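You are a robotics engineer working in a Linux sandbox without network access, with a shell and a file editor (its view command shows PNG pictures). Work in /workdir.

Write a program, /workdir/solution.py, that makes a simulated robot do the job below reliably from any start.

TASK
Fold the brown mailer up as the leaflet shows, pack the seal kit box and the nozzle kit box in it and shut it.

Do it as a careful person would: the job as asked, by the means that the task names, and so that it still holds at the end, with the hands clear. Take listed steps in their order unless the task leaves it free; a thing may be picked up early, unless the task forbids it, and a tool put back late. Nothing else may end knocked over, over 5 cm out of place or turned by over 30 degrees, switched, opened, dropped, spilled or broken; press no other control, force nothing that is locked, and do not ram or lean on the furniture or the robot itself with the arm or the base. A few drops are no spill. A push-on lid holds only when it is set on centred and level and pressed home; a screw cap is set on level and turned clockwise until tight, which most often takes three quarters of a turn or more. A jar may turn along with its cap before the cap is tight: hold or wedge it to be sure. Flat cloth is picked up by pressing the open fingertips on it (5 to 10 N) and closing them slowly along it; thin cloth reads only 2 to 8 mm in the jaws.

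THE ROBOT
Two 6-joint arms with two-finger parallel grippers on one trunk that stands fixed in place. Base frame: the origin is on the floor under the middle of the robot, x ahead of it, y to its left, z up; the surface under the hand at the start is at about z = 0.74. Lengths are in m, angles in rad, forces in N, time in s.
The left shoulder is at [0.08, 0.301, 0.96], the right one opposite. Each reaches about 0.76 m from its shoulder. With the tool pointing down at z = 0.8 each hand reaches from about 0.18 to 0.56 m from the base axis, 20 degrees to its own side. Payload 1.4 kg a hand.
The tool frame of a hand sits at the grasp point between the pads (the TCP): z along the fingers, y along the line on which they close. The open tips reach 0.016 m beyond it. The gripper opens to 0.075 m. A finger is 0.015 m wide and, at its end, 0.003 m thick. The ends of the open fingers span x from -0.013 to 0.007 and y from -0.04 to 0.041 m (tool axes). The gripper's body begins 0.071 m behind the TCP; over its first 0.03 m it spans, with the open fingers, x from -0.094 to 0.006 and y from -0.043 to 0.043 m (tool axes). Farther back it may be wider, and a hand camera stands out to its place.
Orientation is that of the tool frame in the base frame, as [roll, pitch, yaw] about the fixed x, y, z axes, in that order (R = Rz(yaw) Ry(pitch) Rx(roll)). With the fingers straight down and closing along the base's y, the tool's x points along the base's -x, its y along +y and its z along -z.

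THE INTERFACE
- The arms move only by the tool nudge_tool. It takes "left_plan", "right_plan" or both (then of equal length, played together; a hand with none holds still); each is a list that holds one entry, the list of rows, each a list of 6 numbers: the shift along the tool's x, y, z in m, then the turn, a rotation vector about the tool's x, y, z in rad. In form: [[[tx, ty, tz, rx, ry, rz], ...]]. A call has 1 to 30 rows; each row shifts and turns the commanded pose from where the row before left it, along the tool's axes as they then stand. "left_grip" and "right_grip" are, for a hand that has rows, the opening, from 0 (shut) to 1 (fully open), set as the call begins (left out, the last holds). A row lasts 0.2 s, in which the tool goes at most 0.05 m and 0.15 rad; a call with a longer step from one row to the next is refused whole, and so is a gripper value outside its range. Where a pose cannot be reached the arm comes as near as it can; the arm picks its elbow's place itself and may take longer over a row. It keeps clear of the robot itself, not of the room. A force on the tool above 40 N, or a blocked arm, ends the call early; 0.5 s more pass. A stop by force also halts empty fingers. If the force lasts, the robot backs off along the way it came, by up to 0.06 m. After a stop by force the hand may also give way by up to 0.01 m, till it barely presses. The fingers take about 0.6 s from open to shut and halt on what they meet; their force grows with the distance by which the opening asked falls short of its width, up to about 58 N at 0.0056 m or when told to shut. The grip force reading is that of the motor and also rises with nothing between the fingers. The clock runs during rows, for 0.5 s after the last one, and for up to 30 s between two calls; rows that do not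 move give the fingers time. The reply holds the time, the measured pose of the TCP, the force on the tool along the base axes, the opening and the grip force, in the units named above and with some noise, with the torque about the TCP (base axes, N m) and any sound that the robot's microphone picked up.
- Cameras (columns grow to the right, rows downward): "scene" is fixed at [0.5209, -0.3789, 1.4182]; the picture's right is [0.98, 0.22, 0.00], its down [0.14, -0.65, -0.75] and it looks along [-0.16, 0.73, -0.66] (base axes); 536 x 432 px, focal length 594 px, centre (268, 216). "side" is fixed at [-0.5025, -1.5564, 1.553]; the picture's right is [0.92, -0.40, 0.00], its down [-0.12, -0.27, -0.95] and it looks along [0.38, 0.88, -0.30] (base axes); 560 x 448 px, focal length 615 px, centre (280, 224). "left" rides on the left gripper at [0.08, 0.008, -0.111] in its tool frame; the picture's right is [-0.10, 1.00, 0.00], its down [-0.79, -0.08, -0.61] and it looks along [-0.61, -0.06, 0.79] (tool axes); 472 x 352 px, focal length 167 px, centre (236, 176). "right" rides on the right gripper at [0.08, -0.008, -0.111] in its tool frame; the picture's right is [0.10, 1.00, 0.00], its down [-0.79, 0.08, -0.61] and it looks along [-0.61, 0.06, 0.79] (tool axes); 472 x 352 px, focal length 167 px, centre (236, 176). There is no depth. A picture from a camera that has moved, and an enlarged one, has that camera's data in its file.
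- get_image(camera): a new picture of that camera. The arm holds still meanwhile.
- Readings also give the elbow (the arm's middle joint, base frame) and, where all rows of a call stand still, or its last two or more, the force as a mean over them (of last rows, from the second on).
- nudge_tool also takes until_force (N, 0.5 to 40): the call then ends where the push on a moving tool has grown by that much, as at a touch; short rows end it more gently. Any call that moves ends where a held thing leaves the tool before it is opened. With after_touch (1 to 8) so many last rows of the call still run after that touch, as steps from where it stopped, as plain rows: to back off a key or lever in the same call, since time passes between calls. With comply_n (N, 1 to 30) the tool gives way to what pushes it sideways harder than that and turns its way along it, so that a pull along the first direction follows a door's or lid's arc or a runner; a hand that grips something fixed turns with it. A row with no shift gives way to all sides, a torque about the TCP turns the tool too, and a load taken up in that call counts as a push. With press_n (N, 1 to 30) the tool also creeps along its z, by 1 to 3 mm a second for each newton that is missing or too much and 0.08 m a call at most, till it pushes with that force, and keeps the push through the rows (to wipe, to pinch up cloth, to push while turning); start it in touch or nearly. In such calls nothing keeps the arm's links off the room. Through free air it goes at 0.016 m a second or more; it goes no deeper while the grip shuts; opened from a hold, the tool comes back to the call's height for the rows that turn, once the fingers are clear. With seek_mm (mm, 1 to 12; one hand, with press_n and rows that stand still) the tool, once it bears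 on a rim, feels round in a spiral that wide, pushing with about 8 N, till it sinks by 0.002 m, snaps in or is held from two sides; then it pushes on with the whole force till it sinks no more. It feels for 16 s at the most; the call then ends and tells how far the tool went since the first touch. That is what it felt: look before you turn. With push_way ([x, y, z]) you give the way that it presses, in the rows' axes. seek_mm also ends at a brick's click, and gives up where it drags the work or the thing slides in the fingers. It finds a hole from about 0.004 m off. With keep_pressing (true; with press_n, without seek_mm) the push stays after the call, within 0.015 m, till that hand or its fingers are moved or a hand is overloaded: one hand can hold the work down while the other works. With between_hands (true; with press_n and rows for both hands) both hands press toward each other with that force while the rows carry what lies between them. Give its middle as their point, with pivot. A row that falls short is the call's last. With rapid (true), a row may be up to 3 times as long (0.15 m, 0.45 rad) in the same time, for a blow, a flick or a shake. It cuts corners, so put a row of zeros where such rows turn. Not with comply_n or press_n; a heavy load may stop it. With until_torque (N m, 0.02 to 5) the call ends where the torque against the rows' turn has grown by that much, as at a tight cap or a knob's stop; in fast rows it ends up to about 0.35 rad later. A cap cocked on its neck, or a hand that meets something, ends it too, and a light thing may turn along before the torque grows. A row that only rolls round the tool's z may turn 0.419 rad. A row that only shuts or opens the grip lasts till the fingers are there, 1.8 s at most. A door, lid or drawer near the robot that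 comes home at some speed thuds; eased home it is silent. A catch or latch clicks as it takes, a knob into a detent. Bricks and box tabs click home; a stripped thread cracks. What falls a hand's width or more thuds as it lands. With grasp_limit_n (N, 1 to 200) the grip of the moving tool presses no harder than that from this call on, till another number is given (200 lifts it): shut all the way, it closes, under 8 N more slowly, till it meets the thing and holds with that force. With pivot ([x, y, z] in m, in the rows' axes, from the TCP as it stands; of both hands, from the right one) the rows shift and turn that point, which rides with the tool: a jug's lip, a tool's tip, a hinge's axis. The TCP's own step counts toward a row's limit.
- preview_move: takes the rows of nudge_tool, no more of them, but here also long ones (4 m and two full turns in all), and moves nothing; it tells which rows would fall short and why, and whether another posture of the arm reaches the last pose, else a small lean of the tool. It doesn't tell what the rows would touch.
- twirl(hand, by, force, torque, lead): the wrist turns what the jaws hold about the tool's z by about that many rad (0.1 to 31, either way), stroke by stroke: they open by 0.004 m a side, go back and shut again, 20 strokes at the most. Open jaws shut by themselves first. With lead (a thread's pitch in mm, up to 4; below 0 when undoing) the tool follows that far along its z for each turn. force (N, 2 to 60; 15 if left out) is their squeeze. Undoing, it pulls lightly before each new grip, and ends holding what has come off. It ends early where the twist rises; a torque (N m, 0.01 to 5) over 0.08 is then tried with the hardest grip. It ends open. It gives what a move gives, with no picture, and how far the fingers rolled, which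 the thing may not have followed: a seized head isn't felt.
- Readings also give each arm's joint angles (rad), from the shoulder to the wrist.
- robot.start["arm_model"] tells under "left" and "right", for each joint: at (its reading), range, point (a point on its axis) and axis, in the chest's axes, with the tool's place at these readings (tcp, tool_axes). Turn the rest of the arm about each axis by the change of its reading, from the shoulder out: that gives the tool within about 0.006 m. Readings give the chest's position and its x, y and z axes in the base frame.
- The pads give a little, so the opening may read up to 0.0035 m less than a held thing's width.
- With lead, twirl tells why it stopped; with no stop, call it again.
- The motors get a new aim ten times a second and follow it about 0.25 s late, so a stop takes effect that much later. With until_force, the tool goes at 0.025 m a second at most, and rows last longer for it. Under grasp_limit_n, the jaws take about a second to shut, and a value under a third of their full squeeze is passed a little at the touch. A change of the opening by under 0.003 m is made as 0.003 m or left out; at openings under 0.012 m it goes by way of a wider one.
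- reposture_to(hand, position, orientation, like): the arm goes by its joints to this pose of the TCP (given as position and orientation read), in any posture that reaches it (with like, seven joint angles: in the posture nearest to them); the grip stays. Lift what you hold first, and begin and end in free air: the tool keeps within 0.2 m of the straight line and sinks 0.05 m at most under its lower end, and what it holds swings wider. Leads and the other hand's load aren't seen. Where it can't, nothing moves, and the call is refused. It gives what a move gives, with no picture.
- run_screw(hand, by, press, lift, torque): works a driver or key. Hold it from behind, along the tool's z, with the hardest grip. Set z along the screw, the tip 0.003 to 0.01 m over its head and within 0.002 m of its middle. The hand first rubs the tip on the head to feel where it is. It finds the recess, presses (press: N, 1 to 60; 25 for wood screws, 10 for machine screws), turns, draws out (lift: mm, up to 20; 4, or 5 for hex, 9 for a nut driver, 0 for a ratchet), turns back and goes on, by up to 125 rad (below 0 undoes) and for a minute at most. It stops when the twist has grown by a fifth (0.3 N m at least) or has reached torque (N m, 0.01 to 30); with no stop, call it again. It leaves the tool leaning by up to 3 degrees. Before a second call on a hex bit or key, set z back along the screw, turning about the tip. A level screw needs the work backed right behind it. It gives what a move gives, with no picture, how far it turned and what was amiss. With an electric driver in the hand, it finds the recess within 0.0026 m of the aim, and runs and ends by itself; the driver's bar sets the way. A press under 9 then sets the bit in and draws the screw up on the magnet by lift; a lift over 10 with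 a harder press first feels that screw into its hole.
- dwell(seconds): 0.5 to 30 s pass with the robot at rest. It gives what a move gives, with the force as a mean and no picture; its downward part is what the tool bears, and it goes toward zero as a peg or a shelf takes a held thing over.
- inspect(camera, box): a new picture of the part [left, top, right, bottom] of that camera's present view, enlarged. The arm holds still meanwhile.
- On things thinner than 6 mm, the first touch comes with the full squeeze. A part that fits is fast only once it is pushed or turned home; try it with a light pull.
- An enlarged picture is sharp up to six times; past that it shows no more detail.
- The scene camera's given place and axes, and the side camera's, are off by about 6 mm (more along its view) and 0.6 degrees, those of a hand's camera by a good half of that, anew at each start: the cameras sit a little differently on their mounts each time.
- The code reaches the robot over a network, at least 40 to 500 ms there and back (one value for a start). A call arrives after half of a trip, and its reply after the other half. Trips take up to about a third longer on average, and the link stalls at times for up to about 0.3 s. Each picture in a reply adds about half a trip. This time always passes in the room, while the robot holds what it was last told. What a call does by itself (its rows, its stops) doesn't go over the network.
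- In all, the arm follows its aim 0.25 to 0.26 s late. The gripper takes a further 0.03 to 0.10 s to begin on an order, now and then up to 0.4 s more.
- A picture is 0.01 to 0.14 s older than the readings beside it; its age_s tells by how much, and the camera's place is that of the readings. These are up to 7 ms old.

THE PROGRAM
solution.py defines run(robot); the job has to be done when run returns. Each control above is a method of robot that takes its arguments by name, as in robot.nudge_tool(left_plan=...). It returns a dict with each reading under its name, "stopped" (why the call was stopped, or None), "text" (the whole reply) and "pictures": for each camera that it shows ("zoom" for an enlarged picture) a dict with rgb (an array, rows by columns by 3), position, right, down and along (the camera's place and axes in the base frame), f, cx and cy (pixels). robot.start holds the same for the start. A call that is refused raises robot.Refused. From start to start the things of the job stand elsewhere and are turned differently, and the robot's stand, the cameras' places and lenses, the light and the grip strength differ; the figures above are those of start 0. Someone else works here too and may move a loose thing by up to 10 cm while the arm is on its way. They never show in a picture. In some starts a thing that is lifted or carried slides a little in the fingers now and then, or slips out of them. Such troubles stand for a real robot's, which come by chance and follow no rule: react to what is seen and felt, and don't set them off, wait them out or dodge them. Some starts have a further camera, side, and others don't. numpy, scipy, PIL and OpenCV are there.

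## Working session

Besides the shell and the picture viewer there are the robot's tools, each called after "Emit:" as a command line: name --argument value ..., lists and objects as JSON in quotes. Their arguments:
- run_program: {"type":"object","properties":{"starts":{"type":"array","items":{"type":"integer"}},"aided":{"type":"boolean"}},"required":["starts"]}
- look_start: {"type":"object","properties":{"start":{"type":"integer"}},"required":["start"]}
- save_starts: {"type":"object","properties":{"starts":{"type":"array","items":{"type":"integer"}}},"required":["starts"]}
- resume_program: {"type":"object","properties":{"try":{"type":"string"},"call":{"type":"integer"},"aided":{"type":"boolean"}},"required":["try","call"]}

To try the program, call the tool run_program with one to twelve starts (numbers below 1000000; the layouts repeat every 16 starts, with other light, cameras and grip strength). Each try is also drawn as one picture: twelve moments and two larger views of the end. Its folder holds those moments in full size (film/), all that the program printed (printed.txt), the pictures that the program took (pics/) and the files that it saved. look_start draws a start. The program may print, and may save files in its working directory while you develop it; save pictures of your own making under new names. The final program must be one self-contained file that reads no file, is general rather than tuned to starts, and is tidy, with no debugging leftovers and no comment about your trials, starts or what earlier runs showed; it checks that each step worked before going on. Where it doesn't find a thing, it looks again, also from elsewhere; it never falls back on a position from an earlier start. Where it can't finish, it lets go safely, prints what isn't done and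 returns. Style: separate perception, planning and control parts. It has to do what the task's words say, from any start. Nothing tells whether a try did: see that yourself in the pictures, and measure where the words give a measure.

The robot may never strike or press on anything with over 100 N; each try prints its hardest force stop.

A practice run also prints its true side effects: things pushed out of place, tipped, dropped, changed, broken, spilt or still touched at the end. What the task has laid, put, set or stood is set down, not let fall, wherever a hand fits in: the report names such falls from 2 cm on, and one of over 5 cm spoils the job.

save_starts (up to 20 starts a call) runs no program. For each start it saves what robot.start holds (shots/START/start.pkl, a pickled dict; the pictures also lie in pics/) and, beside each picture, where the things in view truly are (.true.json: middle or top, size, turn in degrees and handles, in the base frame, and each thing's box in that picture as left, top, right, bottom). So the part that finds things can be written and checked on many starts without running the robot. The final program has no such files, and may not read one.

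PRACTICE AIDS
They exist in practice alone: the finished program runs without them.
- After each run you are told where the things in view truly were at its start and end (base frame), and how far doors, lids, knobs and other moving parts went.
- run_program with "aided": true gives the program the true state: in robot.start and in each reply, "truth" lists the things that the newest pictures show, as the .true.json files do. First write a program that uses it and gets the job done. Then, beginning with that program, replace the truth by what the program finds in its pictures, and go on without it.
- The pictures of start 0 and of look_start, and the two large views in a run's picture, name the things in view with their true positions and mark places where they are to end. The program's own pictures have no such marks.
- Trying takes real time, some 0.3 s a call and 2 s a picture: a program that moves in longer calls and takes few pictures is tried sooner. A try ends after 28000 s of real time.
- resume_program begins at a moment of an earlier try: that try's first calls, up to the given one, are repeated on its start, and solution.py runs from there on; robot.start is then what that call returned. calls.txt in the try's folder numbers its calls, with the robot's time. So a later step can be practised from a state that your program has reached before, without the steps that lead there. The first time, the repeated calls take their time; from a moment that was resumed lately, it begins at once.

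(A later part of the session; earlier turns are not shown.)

```bash
cd /workdir && cat p/f_plan.py p/h_control.py
```

```text
# ======================================================================================
# Planning: what is where, and clear ways for the arms
# ======================================================================================

class Ground:
    """Heights of whatever stands round the work place, as a map of the table's plane."""
    CELL, LOW, SHAPE = 10.0, vec(-200, -900), (130, 180)

    def __init__(self, heights, table):
        self.heights, self.table = heights, table
        self.tops = np.full(self.SHAPE, -1000.0)
        for cells, drop in ((1, 0), (2, 15), (3, 40)):
            spread = cv2.dilate(heights, cv2.getStructuringElement(cv2.MORPH_ELLIPSE, (2 * cells + 1,) * 2))
            self.tops = np.maximum(self.tops, np.where(spread > 0, TABLE_Z + spread - drop, -1000))

    @classmethod
    def centres(cls):
        return np.stack(np.indices(cls.SHAPE), -1) * cls.CELL + cls.LOW

    def at(self, values, points):
        cells = np.rint((points[..., :2] - self.LOW) / self.CELL).astype(int)
        return values.ravel()[np.ravel_multi_index((cells[..., 0], cells[..., 1]), self.SHAPE, "clip")]

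    def clearance(self, points):
        return (points[..., 2] - self.at(self.tops, points)).min(-1)


@dataclass
class Kit:
    """A box to be packed. Its frame lies in the middle of its bottom, x along its length."""
    size: tuple
    place: np.ndarray = None

    def solid(self):
        length, width, height = self.size
        return Solid([block((-length / 2, -width / 2, 0), (length / 2, width / 2, height))], 8, 2, 30)


@dataclass
class Scene:
    """The mailer's pose and crease angles, what lies in it (points in its frame), and the surroundings."""
    mailer: np.ndarray
    angles: dict
    ground: Ground
    contents: np.ndarray = field(default_factory=lambda: np.zeros((0, 3)))

    def points(self):
        return apply(self.mailer, np.vstack([card_points(self.angles), self.contents]))


def room_clearance(parts, ground):
    """Room left between an arm and the table, the things on it and the robot's own trunk."""
    fingers, rest = parts_points(parts[:2]), parts_points(parts[2:])
    both = np.concatenate([fingers, rest], -2)
    trunk = np.maximum(both[..., 0] - TRUNK_FRONT, both[..., 2] - TRUNK_TOP).min(-1) - 20
    return np.minimum(np.minimum(trunk, rest[..., 2].min(-1) - TABLE_Z - 4), ground.clearance(both))


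def arm_gap(parts, other):
    """Room left between an arm and the points of the other one, beyond what the robot insists on."""
    hand, arm = other
    return np.min([parts_distance(parts[:2], hand) - 12, parts_distance(parts[2:3], hand) - 22, parts_distance(parts[3:], hand) - 32,
                   parts_distance(parts[:3], arm) - 32, parts_distance(parts[3:], arm) - 50], 0)


class Router:
    """Finds ways through free air for one arm while everything else stands still."""
    ROOM = 12

    def __init__(self, hand, opening, scene, other_arm, load=None):
        self.hand, self.opening, self.ground, self.other_arm = hand, opening, scene.ground, other_arm
        self.card, self.load = scene.points(), load
        self.random = np.random.default_rng(0)

    def clearance(self, q, stride=3):
        parts = arm_parts(self.hand, q, self.opening)
        room = [parts_distance(parts, self.card[::stride]) - BOARD / 2, room_clearance(parts, self.ground) + 8,
                arm_gap(parts, self.other_arm) + 8, place_of(parts[2][1])[..., 2] - TABLE_Z,
                np.where(joint_margin(q) > .05, np.inf, -100)]
        if self.load:
            solid, grip = self.load
            places = parts[2][1] @ grip
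            points = apply(places, solid.points)
            room += [solid.distance(places, self.card[::stride]), self.ground.clearance(points),
                     points[..., 2].min(-1) - TABLE_Z]
        return np.min(room, 0)

    def way_out(self, q, bends=2):
        """Corner points of the way from a tight place into free air that keeps the most room, in few straight pieces."""
        tool, steps = forward(self.hand, q), np.arange(0, 160, 6.0)
        here = self.clearance(q[None], 1)[0]
        if here > self.ROOM + 3:
            return [q]
        ways = vec(*[(0, 0, -1)] + [way for way in itertools.product((0, 1, -1), (0, 1, -1), (-3, -1.2, -.3)) if any(way[:2])])
        ways = np.vstack([unit(ways) @ tool[:3, :3].T, Z])
        paths = solve(self.hand, pose(ways[:, None] * steps[:, None]) @ tool)
        room = np.array([self.clearance(path, 1) for path in paths])
        least = np.minimum.accumulate(np.c_[room[:, 1], room[:, 1:]], 1)
        score = np.minimum(least - here, 2) - .004 * steps - .1 * np.linalg.norm(ways - ways[0], axis=1)[:, None]
        usable = least > min(here - 1.5, 3)
        done = usable & (room > self.ROOM + 3)
        if done.any():
            return [q, paths.reshape(-1, 6)[np.where(done, score, -np.inf).argmax()]]
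        usable[:, :2] = False
        if not bends or not usable.any():
            raise Trouble(f"the {self.hand} hand has no clear way in or out")
        return [q] + self.way_out(paths.reshape(-1, 6)[np.where(usable, score + room + .05 * steps, -np.inf).argmax()], bends - 1)

    @staticmethod
    def line(a, b):
        return np.linspace(a, b, int(np.abs((b - a) * (5, 5, 4, 3, 2.5, 1.2)).sum() * 6) + 2)

    def free(self, a, b):
        return self.clearance(self.line(a, b)).min() > self.ROOM

    def connect(self, start, goal):
        """Corner points of a way between two postures, found by growing a tree from each."""
        if self.free(start, goal):
            return [start, goal]
        trees = [[(start, None)], [(goal, None)]]
        for attempt in range(1200):
            aim = start + self.random.random() * (goal - start) + self.random.normal(0, .25 + attempt / 1500, 6)
            ends = []
            for tree in trees[::1 if attempt % 2 else -1]:
                near = min(tree, key=lambda node: np.abs(node[0] - aim).sum())
                line = self.line(near[0], aim)
                reached = np.argmin(np.r_[self.clearance(line)[1:] > self.ROOM, False])
                if not reached:
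                    break
                tree.append((line[reached], near))
                ends.append(line[reached])
                aim = ends[0]
            if len(ends) == 2 and np.allclose(*ends):
                return self.shorten(self.branch(trees[0][-1])[::-1] + self.branch(trees[1][-1])[1:])
        raise Trouble(f"the {self.hand} arm has no clear way")

    @staticmethod
    def branch(node):
        return [node[0]] + (Router.branch(node[1]) if node[1] else [])

    def shorten(self, corners):
        for _ in range(3):
            points = [p for a, b in zip(corners, corners[1:]) for p in np.linspace(a, b, 3, endpoint=False)] + corners[-1:]
            corners, at = points[:1], 0
            while at < len(points) - 1:
                at = next((k for k in range(len(points) - 1, at + 1, -1) if self.free(points[at], points[k])), at + 1)
                corners.append(points[at])
        return corners

    def route(self, start, goal):
        """Hand poses for the way through free air, and for the way in to the goal."""
        leave, arrive = self.way_out(start), self.way_out(goal)[::-1]
        corners = self.connect(leave[-1], arrive[0])
        through = leave + [q for a, b in zip(corners, corners[1:]) for q in self.line(a, b)[1:]]
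        return forward(self.hand, np.array(through)), forward(self.hand, np.array(arrive))


# ======================================================================================
# Planning: choosing among ways to make a stroke
# ======================================================================================

@dataclass
class Strokes:
    """Candidates for one stroke of a hand, in the mailer's frame. Axis 0 counts candidates, axis 1 stations.

    `states` are the crease angles at each station. The fingertips may touch the panels in `touched`,
    and the whole fingers those in `held`.
    """
    tools: np.ndarray
    openings: np.ndarray
    states: list
    cost: np.ndarray
    touched: tuple = ()
    held: tuple = ()
    notes: dict = field(default_factory=dict)

    def __post_init__(self):
        self.openings = np.broadcast_to(self.openings, self.tools.shape[:2]).astype(float)
        self.cost = np.broadcast_to(self.cost, len(self.tools)).astype(float)

    def __len__(self):
        return len(self.tools)

    def __getitem__(self, which):
        return replace(self, tools=self.tools[which], openings=self.openings[which], cost=self.cost[which],
                       notes={name: values[which] for name, values in self.notes.items()})

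    def keep(self, room, least, enough, weight):
        """Drops the candidates with too little room and charges the others for what they lack."""
        return replace(self, cost=self.cost + weight * (1 - np.minimum(room / enough, 1)) ** 2)[room >= least]

    def __add__(self, other):
        def both(a, b):
            return np.concatenate([a, b])
        return replace(self, tools=both(self.tools, other.tools), openings=both(self.openings, other.openings),
                       cost=both(self.cost, other.cost), notes={name: both(self.notes[name], other.notes[name]) for name in self.notes})

    def first_notes(self):
        return {name: values[0] for name, values in self.notes.items()}

    def best(self, count):
        return self[np.argsort(self.cost)[:count]]


def clear_of_card(strokes, hand, contents):
    """The candidates whose hand touches the card only where it should."""
    room = np.full(len(strokes), np.inf)
    for station in np.argsort(-np.abs(np.arange(len(strokes.states)) - len(strokes.states) / 2)):
        alive = np.flatnonzero(room >= 1)
        state = strokes.states[station]
        others = [name for name in PANELS if name not in strokes.touched + strokes.held]
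        apart_from, touched = np.vstack([card_points(state, others), contents]), card_points(state, strokes.touched)
        everything = np.vstack([card_points(state), contents])[::3]
        for some in np.array_split(alive, len(alive) // 200 + 1) if len(alive) else ():
            tools = strokes.tools[some, station]
            fingers = finger_parts(tools, strokes.openings[some, station])
            tips = cKDTree(np.vstack([place_of(places) for _, places in fingers]))
            near = np.vstack([apart_from[tips.query(apart_from, distance_upper_bound=125)[0] < 125],
                              touched[tips.query(touched)[0] > 18]])
            room[some] = np.min([room[some], parts_distance(fingers, near) - BOARD / 2,
                                 (PALM[hand].distance(tools, everything) - BOARD / 2) * .6 - 1], 0)
    return strokes.keep(room, 1, 8, 3)


def within_reach(strokes, hand, mailer):
    margin = joint_margin(solve(hand, mailer @ strokes.tools)).min(1)
    return strokes.keep(margin, .08, .3, 1.5)


def clear_of_room(strokes, hand, scene):
    parts = arm_parts(hand, solve(hand, scene.mailer @ strokes.tools), strokes.openings)
    return strokes.keep(room_clearance(parts, scene.ground).min(1), 0, 15, 1.5)


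def arm_clear_of_card(strokes, hand, scene):
    room = np.full(len(strokes), np.inf)
    for station, state in enumerate(strokes.states):
        parts = arm_parts(hand, solve(hand, scene.mailer @ strokes.tools[:, station]), 0.0)
        room = np.minimum(room, parts_distance(parts[3:], apply(scene.mailer, card_points(state)[::5])))
    return strokes.keep(room, 8, 20, 1)


def feasible(strokes, hand, scene):
    """The candidates that this arm can make, cheapest first."""
    strokes = clear_of_room(within_reach(strokes, hand, scene.mailer), hand, scene)
    return arm_clear_of_card(clear_of_card(strokes, hand, scene.contents).best(300), hand, scene).best(300)


def swept_points(strokes, hand, mailer, until=None):
    """Points on the arm through the stations of the first candidate."""
    parts = arm_parts(hand, solve(hand, mailer @ strokes.tools[0, :until]), strokes.openings[0, :until])
    return arm_points(parts)


def clear_of_arm(strokes, hand, mailer, other_arm):
    parts = arm_parts(hand, solve(hand, mailer @ strokes.tools[:, 0]), strokes.openings[:, 0])
    return strokes.keep(arm_gap(parts, other_arm), 0, 20, 1.5)


# ======================================================================================
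# Control
# ======================================================================================

@dataclass
class Way:
    """A true pose for a hand in the base frame, with the force that its point `at` is to exert there and a moment (N mm)."""
    tool: np.ndarray
    force: np.ndarray = field(default_factory=lambda: np.zeros(3))
    at: np.ndarray = field(default_factory=lambda: np.zeros(3))
    moment: np.ndarray = field(default_factory=lambda: np.zeros(3))

    def toward(self, other, t):
        return Way(blend(self.tool, other.tool, t), self.force + t * (other.force - self.force),
                   self.at + t * (other.at - self.at), self.moment + t * (other.moment - self.moment))


class Arms:
    """Moves the hands along true poses and keeps the newest readings."""
    MOST_LEAD = (95, 18)    # a command farther ahead of the hand than this counts as a blocked arm

    def __init__(self, robot):
        self.robot, self.reading, self.clicks = robot, robot.start, 0
        self.models = {hand: ArmModel(hand, inverse(self.read(hand)) @ picture_pose(robot.start["pictures"][hand]))
                       for hand in HANDS}
        self.aim = {hand: self.read(hand) for hand in HANDS}
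        self.last = {hand: Way(self.tool(hand)) for hand in HANDS}

    def call(self, name, **arguments):
        try:
            reply = getattr(self.robot, name)(**arguments)
        except self.robot.Refused as reason:
            raise Trouble(f"{name} was refused: {reason}") from None
        self.clicks += sum("click" in line for line in reply["text"].splitlines() if line.startswith("heard"))
        if "left_position" in reply:
            self.reading = reply
        return reply

    def read(self, hand):
        axes = Rotation.from_euler("xyz", self.reading[hand + "_orientation"]).as_matrix()
        return pose(np.multiply(self.reading[hand + "_position"], 1000), axes) @ pose(TCP_TO_TIP * Z)

    def joints(self, hand):
        return solve(hand, self.read(hand))

    def tool(self, hand):
        return self.models[hand].tool(self.joints(hand))

    def opening(self, hand):
        return self.reading[hand + "_gripper_width"] * 1000

    def points(self, hand):
        """Points on the hand where it is, and on the arm both there and where it is told to go."""
        here, told = (arm_points(arm_parts(hand, solve(hand, tool), self.opening(hand))) for tool in (self.tool(hand), self.aim[hand]))
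        return here[0], np.vstack([here[1], told[1]])

    def wait(self, seconds):
        self.call("dwell", seconds=seconds)

    def move(self, ways, step=8, swing=7, rest=0, openings=None, **options):
        """Leads each hand through its list of ways, by `step` mm and `swing` degrees a row at the most."""
        rows = {hand: [] for hand in ways}
        for number in range(max(map(len, ways.values()))):
            goals = {hand: path[min(number, len(path) - 1)] for hand, path in ways.items()}
            count = 1 + int(max(max(*np.divide(apart(self.last[hand].tool, goal.tool), (step, swing)),
                                    np.linalg.norm(goal.force - self.last[hand].force) / 5) for hand, goal in goals.items()))
            for hand, goal in goals.items():
                rows[hand] += [self.last[hand].toward(goal, (k + 1) / count) for k in range(count)]
                self.last[hand] = goal
        rows = {hand: path + path[-1:] * rest for hand, path in rows.items()}
        grips = {hand + "_grip": float(np.clip(width / FULL_OPENING, 0, 1)) for hand, width in (openings or {}).items()}
        done, total, stops = 0, max(map(len, rows.values())), 0
        while done < total:
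            plans = {hand + "_plan": [[self.row(hand, way) for way in path[done:done + 30]]] for hand, path in rows.items()}
            reply = self.call("nudge_tool", **plans, **(grips if done == 0 else {}), **options)
            for hand in HANDS:
                if reply["stopped"] or f"{hand} hand out of reach" in reply["text"]:
                    self.aim[hand] = self.read(hand)
            short = max(map(float, re.findall(r"short by ([0-9.]+) m", reply["text"])), default=0)
            if not reply["stopped"] and short > .012:
                self.last = {hand: Way(self.tool(hand)) for hand in HANDS}
                raise Trouble("an arm could not follow its way")
            if not reply["stopped"]:
                done += 30
            elif "left the tool" in reply["stopped"] and stops < 3:
                done, total, stops = done + int(re.search(r"row (\d+)", reply["stopped"])[1]) - 1, total + 1, stops + 1
                rows = {hand: (rows.get(hand, []) + [self.last[hand]] * total)[:total] for hand in HANDS}
            else:
                self.last = {hand: Way(self.tool(hand)) for hand in HANDS}
                raise Trouble(f"a move ended early: {reply['stopped']}")

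    def row(self, hand, way):
        """The next row of a plan: the step of the commanded TCP toward this way."""
        to_tcp = pose(-TCP_TO_TIP * Z)
        q = self.models[hand].command(way.tool)
        lead = give(hand, q, way.force, way.at, way.moment)
        lead /= max(1, *np.divide(apart(forward(hand, q), forward(hand, q + lead)), self.MOST_LEAD))
        goal = forward(hand, np.clip(q + lead, JOINT_LOW + (.02, .02, .3, .02, .02, .02), JOINT_HIGH - .02))
        change = inverse(self.aim[hand] @ to_tcp) @ goal @ to_tcp
        shift, swing = place_of(change), to_rotvec(change)
        shift, swing = shift * 49 / max(np.linalg.norm(shift), 49), swing * .149 / max(np.linalg.norm(swing), .149)
        self.aim[hand] = self.aim[hand] @ to_tcp @ pose(shift, from_rotvec(swing)) @ inverse(to_tcp)
        return [*(shift / 1000).tolist(), *swing.tolist()]

    def grip(self, hand, opening, force=200, rest=3):
        self.move({hand: [self.last[hand]]}, rest=rest, openings={hand: opening}, grasp_limit_n=force)

    def travel(self, hand, goal, opening, scene, load=None):
        """Takes a hand through free air to a pose. Its opening changes on the way, unless it carries a load."""
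        def router(width):
            return Router(hand, width, scene, self.points(OTHER[hand]), load)

        def withdraw(width):
            corners = router(width).way_out(solve(hand, self.last[hand].tool))
            if len(corners) > 1:
                self.move({hand: [Way(forward(hand, q)) for q in corners[1:]]}, step=12)

        withdraw(self.opening(hand))
        if not load and abs(opening - self.opening(hand)) > 3:
            withdraw(max(opening, self.opening(hand)))
            self.grip(hand, opening, rest=2)
        through, arrive = router(opening).route(solve(hand, self.last[hand].tool), solve(hand, goal))
        self.move({hand: thin_out(list(through), 25, 7)}, step=25)
        if len(arrive) > 1:
            self.move({hand: [Way(tool) for tool in arrive[1:]]}, step=10)


def thin_out(tools, step, swing):
    """Ways through just as many of the poses as keep them within a row of each other."""
    kept = [tools[0]]
    for before, tool in zip(tools, tools[1:]):
        if max(np.divide(apart(kept[-1], tool), (step, swing))) >= 1 and kept[-1] is not before:
            kept.append(before)
    return [Way(tool) for tool in kept + [tools[-1]]]


def picture_pose(picture):
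    u, _, v = np.linalg.svd(np.c_[picture["right"], picture["down"], picture["along"]])
    return pose(np.multiply(picture["position"], 1000), u @ v)
```

```bash
cd /workdir && cat p/g_strokes.py
```

```text
# ======================================================================================
# Planning: the strokes that fold the card
# ======================================================================================

UPRIGHT = 95        # a wall is stood up a little past the vertical


def sprung_back(bend):
    """The angle at which a crease comes to rest after being held at this one."""
    return .65 * max(bend - 12, 0)


@dataclass
class Roll:
    """One hand raises a flap: a finger pins the card behind the crease while the other carries the edge round.

    The hand leans over and back several times, and takes the edge higher up on its finger each time.
    """
    flap: str
    length: float           # from the crease to the edge that is pushed
    spots: tuple            # places along the crease
    lean: float
    end: float
    held: tuple
    rest: float = 0.0       # the flap's angle before the lean

    @property
    def behind(self):
        """How far behind the crease the card is pinned."""
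        return min(FULL_OPENING - 4.5 - self.length * cos(max(self.rest - 12, 0)), 20)

    def carried(self, lean):
        """The angle to which the flap is carried if its edge does not slide on the finger."""
        return min(self.end, lean + np.degrees(np.arcsin(min(1, sin(self.rest) + self.behind / self.length * sin(lean)))))

    def opening(self, lean, angle):
        return max(self.behind * cos(lean) + self.length * cos(angle - lean), BOARD)

    def tool(self, notes, lean, opening, height=0.0):
        """The hand's pose, and the point of it that pins the card."""
        panel = PANELS[self.flap]
        spot, flip, pitch = (np.asarray(notes[name]) for name in ("spot", "flip", "pitch"))
        across = np.multiply.outer(flip, panel.axis)
        upright = pose(axes=np.stack([across, np.cross(-Z, across), np.broadcast_to(-Z, across.shape)], -1))
        pin = np.stack([TIP_HALF_WIDTH * np.sign(pitch), -np.sign(upright[..., :3, 1] @ panel.out) * opening / 2, 0 * flip], -1)
        on_card = panel.pivot - self.behind * panel.out + np.multiply.outer(spot, np.abs(panel.axis)) + (BOARD / 2 + height) * Z
        return pose(on_card) @ turn(panel.axis, lean) @ upright @ turn(Y, -pitch) @ pose(-pin), pin

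    def strokes(self, angles):
        notes = dict(zip(("spot", "flip", "pitch"), grid(self.spots, (1, -1), np.arange(-40, 46, 5))))
        first, last = replace(self, rest=angles[self.flap]), replace(self, rest=sprung_back(self.end) / 2)
        lean, rest = self.lean, sprung_back(self.end)
        stations = [(first, 0, FULL_OPENING, 30, first.rest), (first, -3, FULL_OPENING, 0, first.rest),
                    (first, lean, self.opening(lean, lean), 0, lean), (last, 0, FULL_OPENING, 0, last.rest),
                    (last, lean, last.opening(lean, self.end), 0, self.end), (last, lean / 2, FULL_OPENING, 5, rest)]
        return Strokes(np.stack([station[0].tool(notes, *station[1:4])[0] for station in stations], 1),
                       [station[2] for station in stations], [{**angles, self.flap: station[4]} for station in stations],
                       (notes["pitch"] / 35) ** 2, held=self.held, notes=notes)


def edge_grasps(notes, y, outward):
    """Hand poses that take a panel of the flat blank by its faces, over an edge that runs along x."""
    across = np.multiply.outer(notes["flip"], X)
    inward = np.broadcast_to(-outward * Y, across.shape)
    axes = np.stack([across, np.cross(inward, across), inward], -1)
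    return pose(np.multiply.outer(notes["x"], X) + (0, y, BOARD / 2), axes) @ turn(Y, notes["pitch"])


def wall_holds(angles):
    """Ways to take the raised front wall by its faces."""
    notes = dict(zip(("x", "flip", "pitch"), grid((-50, -28, 28, 50), (1, -1), (-30, -15, 0, 15, 30))))
    states = [{**angles, "front": angle} for angle in [np.clip(angles["front"], 80, 90)] * 2 + [UPRIGHT] * 2]
    tools = np.stack([panel_poses(state)["front"] @ edge_grasps(notes, 24 - LID_Y, -1) for state in states], 1)
    tools[:, [0, -1]] = tools[:, [0, -1]] @ pose(-40 * Z)
    return Strokes(tools, 26, states, (notes["pitch"] / 35) ** 2 + (notes["x"] / 100) ** 2, held=("front",), notes=notes)


@lru_cache
def attitudes(most_lean=60):
    """Hand orientations all round, leaning up to so far from straight down, with their leans."""
    rows = [(lean, toward, roll) for lean in np.arange(0, most_lean + 1, 10.0)
            for toward in np.linspace(0, 360, max(1, round(28 * sin(lean))), endpoint=False) for roll in range(0, 360, 15)]
    lean, toward, roll = np.array(rows).T
    return turn(heading(toward + 90), lean) @ turn(Z, roll) @ TOOL_DOWN, lean


def crease_moment(flap, angle, rest):
    """What it takes to hold a crease at this angle, in N mm."""
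    panel = PANELS[flap]
    length = np.ptp(panel.outline[np.abs((panel.outline - panel.hinge) @ panel.outward) < 2] @ panel.axis[:2])
    return .022 * length * max(0, angle - max(rest, sprung_back(angle)))


def shank(pad, back):
    """Points along the edges of the lower part of the fingers; pad and back scale a finger's thickness along y."""
    return np.vstack([along_edges([(x0, y * TIP_THICKNESS, 0), (x1, y * 7.5, -31), (x2, y * 16, -63)], 3.5, False)
                      for x0, x1, x2 in ((6.3, 6.3, 6.3), (-6, -31, -63)) for y in (pad, back)])


def from_behind(flap, place, axes, spot, points, gap=0.0):
    """Poses with these axes at which the points just touch the outer face of a panel, their origin behind `spot`."""
    axes = pose(axes=inverse(place) @ axes)
    points = points @ axes[..., :3, :3].swapaxes(-1, -2)
    depth = np.where(PANELS[flap].covers(points[..., :2] + spot[..., None, :]), points[..., 2], 0).max(-1)
    return place @ pose(np.concatenate([spot, -(depth + gap)[..., None]], -1), axes)


@dataclass
class Sweep:
    """The shut fingers push a flap round its crease from behind while the other hand holds the card down."""
    flap: str
    spots: tuple            # where the fingertips push, as points of the flat blank
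    end: float
    angles: dict

    def state(self, angle):
        return {**self.angles, self.flap: angle}

    def axes(self, notes, angle):
        crease = panel_poses(self.angles)[self.flap][:3, :3] @ PANELS[self.flap].axis
        return turn(crease, notes["follow"] * (angle - self.angles[self.flap])) @ notes["axes"]

    def tool(self, notes, angle, gap=0.0):
        return from_behind(self.flap, panel_poses(self.state(angle))[self.flap], self.axes(notes, angle), notes["spot"], shank(1, -1), gap)

    def normal(self, angle):
        return panel_poses(self.state(angle))[self.flap][:3, 2]

    def force(self, notes, angle):
        panel = PANELS[self.flap]
        lever = (notes["spot"] - panel.hinge) @ panel.outward
        return crease_moment(self.flap, angle, self.angles[self.flap]) / lever * self.normal(angle)

    def strokes(self):
        axes, _ = attitudes()
        which, spot, follow = grid(range(len(axes)), range(len(self.spots)), (0, .2, .4, .6))
        notes = {"axes": axes[which.astype(int)], "spot": vec(*self.spots)[spot.astype(int)], "follow": follow}
        stations = [(self.angles[self.flap], 8)] + [(angle, 0) for angle in np.linspace(self.angles[self.flap], self.end, 5)]
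        tips_lead = np.all([self.axes(notes, angle)[:, :3, 2] @ self.normal(angle) > sin(np.interp(angle, (0, 110), (-25, 12)))
                            for angle, _ in stations], 0)
        notes = {name: values[tips_lead] for name, values in notes.items()}
        tools = np.stack([self.tool(notes, *station) for station in stations], 1)
        return Strokes(tools, 0, [self.state(angle) for angle, _ in stations],
                       (1 + tools[:, :, 2, 2]).mean(1) + .2 * spot[tips_lead] + .5 * notes["follow"], held=(self.flap,), notes=notes)


@dataclass
class Hoist:
    """One hand takes the raised tuck flap, draws the lid and the back wall up by it and bows the wall over."""
    angles: dict
    DEPTH = 30
    FARTHEST = 8            # the station at which the crease is left to set

    def stations(self, lean):
        """Angles of back wall, lid and tuck flap, and the force across the lid."""
        way = [(self.angles["back"], 0, lean, 0), (15, 6, lean, 1), (35, 7, lean, 1.2), (55, 7, lean, 1.3), (75, 7, lean / 2, 1.4),
               (95, 6, 0, 1.6), (114, 5, 5, 1.8), (130, 5, 15, 1.9), (146, 5, 28, 2), (115, 2, 12, .8), (88, 0, 0, 0)]
        return [(back, lid, 90 + lean - back - lid, force) for back, lid, lean, force in way]

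    def state(self, station):
        return {**self.angles, **dict(zip(("back", "lid", "tuck"), station))}

    def tool(self, notes, station):
        return panel_poses(self.state(station))["tuck"] @ edge_grasps(notes, TUCK_END - self.DEPTH, 1)

    @staticmethod
    def force(station):
        return apply(turn(X, station[0] + station[1]), (0, .5, station[3]))

    def strokes(self, lean):
        notes = dict(zip(("x", "flip", "pitch"), grid((-30, 0, 30), (1, -1), (-30, -15, 0, 15, 30))))
        notes["lean"] = np.full(len(notes["x"]), float(lean))
        stations = self.stations(lean)
        stations = stations[:1] + stations + stations[-1:]
        tools = np.stack([self.tool(notes, station) for station in stations], 1)
        tools[:, [0, -1]] = tools[:, [0, -1]] @ pose(-(self.DEPTH + 10) * Z)
        return Strokes(tools, [56, 56] + [BOARD] * (len(stations) - 3) + [30], [self.state(station) for station in stations],
                       (notes["pitch"] / 30) ** 2 + (notes["x"] / 40) ** 2 + (lean / 30) ** 2, held=("tuck",), notes=notes)


@dataclass
class Wrap:
    """One finger scoops a side up and rolls its inner wall over; the other backs the outer wall for the pinch."""
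    side: str
    angles: dict

    def stations(self):
        """Angle of the outer wall, fold of the inner wall against it, the hand's lean, and its opening unless that follows."""
        rise = [(outer, 0, lean, 0) for outer, lean in np.linspace((self.angles[self.side + " outer"], 55), (92, 45), 6)]
        return rise + [(92, 15, 45, 25), (91, 35, 45, 55), (90, 55, 45, 75), (90, 74, 45, None), (90, 90, 40, None),
                       (90, 105, 34, None), (90, 120, 27, None), (90, 135, 18, None), (90, 150, 8, None),
                       (90, 160, 5, None), (90, 167, 3, None), (90, 174, 1, None), (90, 180, 0, None)]

    def state(self, station):
        top = np.interp(station[1], (0, 110, 160, 180), (0, 98, 98, 90))
        return {**self.angles, self.side + " outer": station[0], self.side + " top": top, self.side + " inner": station[1] - top}

    def tool(self, notes, station, gap=0.0):
        """The hand's pose and opening."""
        s, (_, _, lean, opening), flip, flap = SIDES[self.side], station, np.asarray(notes["flip"]), self.side + " inner"
        axes = turn(Y, s * lean) @ turn(Z, 90 * s * flip) @ TOOL_DOWN @ turn(Y, notes["pitch"])
        reach = np.interp(station[1], (120, 150), (199, 214))      # pushed high up, the tab would jam on the floor
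        spot = np.stack([np.full(flip.shape, s * reach), notes["y"]], -1)
        finger = shank(0, 1) * np.stack([flip ** 0, flip, flip ** 0], -1)[..., None, :]
        tool = from_behind(flap, panel_poses(self.state(station))[flap], axes, spot, finger, gap)
        if opening is None:
            opening = np.minimum((OUTER_X + BOARD / 2 - s * tool[..., 0, 3]) / cos(lean), FULL_OPENING)
        return tool @ pose(np.multiply.outer(-flip * opening / 2, Y)), opening + 0 * flip

    def force(self, station):
        outer, fold, _, opening = station
        return turn(PANELS[self.side + " outer"].axis, outer + fold)[:3, 2] * (0 if opening is None else 1.8 if fold else .7)

    def rolled(self, tool, angle):
        """The pinching hand, rolled inward about the wall's top edge. That drags the inner wall down into its slot."""
        edge = vec(SIDES[self.side] * (OUTER_X + BOARD / 2), 0, WALL_HEIGHT + BOARD / 2)
        return pose(edge) @ turn(Y, -SIDES[self.side] * angle) @ pose(-edge) @ tool

    def strokes(self):
        notes = dict(zip(("y", "flip", "pitch"), grid(range(-24, 13, 3), (1, -1), range(-40, 41, 5))))
        stations = self.stations()[::2]
        tools, openings = (np.stack(part, 1) for part in zip(self.tool(notes, stations[0], 7), *(self.tool(notes, station) for station in stations)))
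        tools = np.concatenate([pose(35 * SIDES[self.side] * X + 8 * Z) @ tools[:, :1], tools, self.rolled(tools[:, -1:], 10)], 1)
        states = [self.angles] * 2 + [self.state(station) for station in stations + stations[-1:]]
        return Strokes(tools, np.c_[openings[:, 0], openings, openings[:, -1] + 20], states,
                       (notes["pitch"] / 35) ** 2 + (notes["y"] / 30) ** 2, touched=("floor",),
                       held=tuple(f"{self.side} {name}" for name in ("outer", "top", "inner", "front ear", "back ear")), notes=notes)


@dataclass
class Tuck:
    """One hand shuts the lid. The back of one finger buckles the tuck flap forward and its tip presses it under.

    The other finger closes in on the lid, and the wedge between them is led down till the flap is inside the front wall.
    The first finger then lets go, and the second presses the lid home.
    """
    angles: dict
    REACH = 39              # from the flap's crease to the fingertip
    FLAT = 50               # the hand's lean while the finger lies on the flap's edge

    def stations(self):
        """Angles of the lid and the tuck flap, the hand's lean, the gap behind the lid, and the downward force."""
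        lid, tuck, flat = self.angles["lid"], self.angles["tuck"], self.FLAT
        curl = [(lid, tuck, flat, 75, 0), (6, 18, flat, 75, 1.3), (7, 36, flat, 75, 1.8), (8, 55, flat, 75, 2.2), (11, 72, flat - 4, 75, 2.8),
                (14, 88, 28, 40, 3.3), (17, 103, 10, 14, 3.9), (20, 114, -4, 4, 4.5)]
        lower = [(lid, 122, lid - 29, 0, force) for lid, force in ((25, 5), (35, 5), (45, 4.4), (55, 4.2), (63, 4.2))]
        return [station for station in curl if station[1] >= tuck] + lower + [(64, 102, 20, 0, 5.5), (66, 101, 8, 0, 5.5), (78, 96, 0, 0, 6), (92, 88, 0, 0, 7)]

    def state(self, station):
        wings = {side + " wing": max(self.angles[side + " wing"], 90 if station[0] > 20 else 0) for side in SIDES}
        return {**self.angles, **wings, "lid": station[0], "tuck": station[1]}

    def tool(self, notes, station, lift=0.0):
        """The hand's pose, its opening, and the point of it that bears on the card."""
        lid, tuck, lean, gap, _ = station
        poses, flip = panel_poses(self.state(station)), np.asarray(notes["flip"])
        if lid > 63:
            spot, opening, finger = apply(poses["lid"], (0, TUCK_Y - self.REACH, 0)), np.interp(lid, (64, 66), (56, FULL_OPENING)), 1
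        else:
            slope, beyond = max(lean + 9.5 - lid - tuck, 0), TUCK_END - TUCK_Y - self.REACH
            spot = apply(poses["tuck"], (0, TUCK_END - beyond * cos(slope), -beyond * sin(slope))) + TIP_THICKNESS * sin(max(lean, 0)) * Z
            opening, finger = min(apply(inverse(poses["lid"]), spot)[2] / max(cos(lid - lean), .1) + gap, 56), -1
        at = np.stack([TIP_HALF_WIDTH * np.sign(notes["pitch"]), finger * flip * opening / 2, 0 * flip], -1)
        axes = turn(X, lean) @ turn(Z, 90 - 90 * flip) @ TOOL_DOWN @ turn(Y, -notes["pitch"])
        return pose(spot + np.multiply.outer(notes["x"], X) + lift * Z) @ axes @ pose(-at), opening, at

    def strokes(self):
        notes = dict(zip(("x", "flip", "pitch"), grid((-20, 0, 20), (1, -1), range(-30, 31, 10))))
        stations = self.stations()
        stations = [(stations[0], 14)] + [(station, 0) for station in stations] + [(stations[-1], 20)]
        tools, openings, _ = zip(*(self.tool(notes, *station) for station in stations))
        return Strokes(np.stack(tools, 1), openings, [self.state(station) for station, _ in stations],
                       (notes["pitch"] / 20) ** 2 + (notes["x"] / 30) ** 2, held=("tuck", "lid", "front"), notes=notes)


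def rocked(side, angle):
    """The mailer's place when it is tipped onto one side, which bends that side's crease against the table."""
    edge = vec(SIDES[side] * OUTER_X, 0, 0)
    return pose(edge + min(angle / 5, 3) * Z) @ turn(Y, SIDES[side] * angle) @ pose(-edge)


def ear_holds(wall, side, angles):
    """Ways to stand the front or back wall upright by one of its ears."""
    ear, outward = f"{side} {wall} ear", PANELS[wall].outward[1]
    notes = dict(zip(("x", "flip", "pitch"), grid(SIDES[side] * vec(112, 119), (1, -1), range(-60, 61, 5))))
    states = [angles] * 2 + [{**angles, wall: angle, ear: 90} for angle in ((angles[wall] + UPRIGHT) / 2, UPRIGHT, UPRIGHT)]
    tools = np.stack([panel_poses(state)[ear] @ edge_grasps(notes, outward * 91, outward) for state in states], 1)
    tools[:, [0, -1]] = tools[:, [0, -1]] @ pose(-32 * Z)
    return Strokes(tools, (24, 24, BOARD, BOARD, 24), states, (1 + tools[:, :, 2, 2]).mean(1), held=(ear,), notes=notes)


def kit_moves(kit, level, scene):
    """Ways to take a kit box across its width and lay it in the middle of the mailer, `level` above its floor."""
    notes = dict(zip(("flip", "pitch", "turn"), grid((0, 180), range(-55, 56, 5), (0, 180))))
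    grasps = pose(np.multiply.outer(5 + TIP_HALF_WIDTH * np.abs(sin(notes["pitch"])), Z)) @ turn(Z, notes["flip"]) @ TOOL_DOWN @ turn(Y, notes["pitch"])
    taken = inverse(scene.mailer) @ kit.place @ grasps
    placed = pose((0, -3, BOARD + level), turn(Z, notes["turn"])) @ grasps
    over = pose((0, -9, 72 - level)) @ placed
    width = kit.size[1]
    return Strokes(np.stack([pose(45 * Z) @ taken, taken, over, placed, placed, over], 1),
                   (FULL_OPENING, FULL_OPENING, width, width, width + 8, width + 8), [{**scene.angles, "lid": -2}] * 6,
                   (notes["pitch"] / 35) ** 2, touched=("floor",), notes=notes)


def pins(spots, states, most_lean=40):
    """Ways to hold the card down with the shut fingertips. Each spot is a point, with a cost for holding there."""
    axes, lean = (values[::2] for values in attitudes(most_lean))
    spot, which = (values.astype(int) for values in grid(range(len(spots)), range(len(axes))))
    spots, axes = vec(*spots)[spot], axes[which]
    corner = -np.clip(axes[:, 2, :3] * 8, -1, 1) * (TIP_HALF_WIDTH, TIP_THICKNESS, 0)
    tools = pose(spots[:, :3], axes) @ pose(-corner)
    return Strokes(np.repeat(tools[:, None], len(states), 1), 0, states, spots[:, 3] + (lean[which] / 45) ** 2,
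                   touched=("floor",) + tuple(f"{side} {name}" for side in SIDES for name in ("outer", "top", "inner")), notes={"at": corner})


def wall_pinches(states):
    """Ways to hold the mailer still by its front wall."""
    notes = dict(zip(("x", "flip", "pitch"), grid((-58, -45, -28, 28, 45, 58), (1, -1), range(-45, 46, 15))))
    tools = panel_poses({"front": 90})["front"] @ edge_grasps(notes, 24 - LID_Y, -1)
    return Strokes(np.repeat(tools[:, None], len(states), 1), 22, states, (notes["pitch"] / 45) ** 2, held=("front",))


def choose_hold(routes, scene):
    """The first of these routes, each a list of places, along which a hand can lead the mailer; that hand and its hold."""
    holds = wall_holds(scene.angles)
    clear = {hand: clear_of_card(holds, hand, scene.contents) for hand in HANDS}
    for places in map(np.array, routes):
        options = []
        for hand, hold in clear.items():
            tools = np.concatenate([hold.tools[:, :1], places @ hold.tools[:, 1:2], places[-1] @ hold.tools[:, 2:]], 1)
            moved = replace(hold, tools=tools, openings=hold.openings[0, 0])
            options.append((hand, clear_of_room(within_reach(moved, hand, scene.mailer), hand, scene).best(1)))
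        options = [option for option in options if len(option[1])]
        if options:
            return places, *min(options, key=lambda option: option[1].cost[0])
    raise Trouble("no arm can lead the mailer that way")


def choose_pair(strokes, holds, scene, until=None):
    """The hand and candidate for a stroke, and the candidate for the other hand to hold the card meanwhile."""
    best, least = None, np.inf
    for hand in HANDS:
        options = feasible(strokes, hand, scene)
        holders = feasible(holds, OTHER[hand], scene) if len(options) else []
        log('   options', hand, len(options), options.cost[:1], len(holders))
        for number in np.unique(np.geomspace(1, len(options), 14).astype(int) - 1) if len(holders) else ():
            option = options[number:number + 1]
            if option.cost[0] + holders.cost[0] < least:
                hold = clear_of_arm(holders, OTHER[hand], scene.mailer, swept_points(option, hand, scene.mailer, until)).best(1)
                if len(hold) and option.cost[0] + hold.cost[0] < least:
                    best, least = (hand, option, hold), option.cost[0] + hold.cost[0]
    if best is None:
        raise Trouble("the arms cannot make the stroke together")
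    return best


def choose(kinds, scene):
    """Of several kinds of stroke, each with its candidates: the kind, the hand and the candidate that do best."""
    options = [(kind, hand, feasible(strokes, hand, scene)[:1]) for kind, strokes in kinds for hand in HANDS]
    options = [option for option in options if len(option[2])]
    if not options:
        raise Trouble("no arm can make the stroke")
    return min(options, key=lambda option: option[2].cost[0])
```

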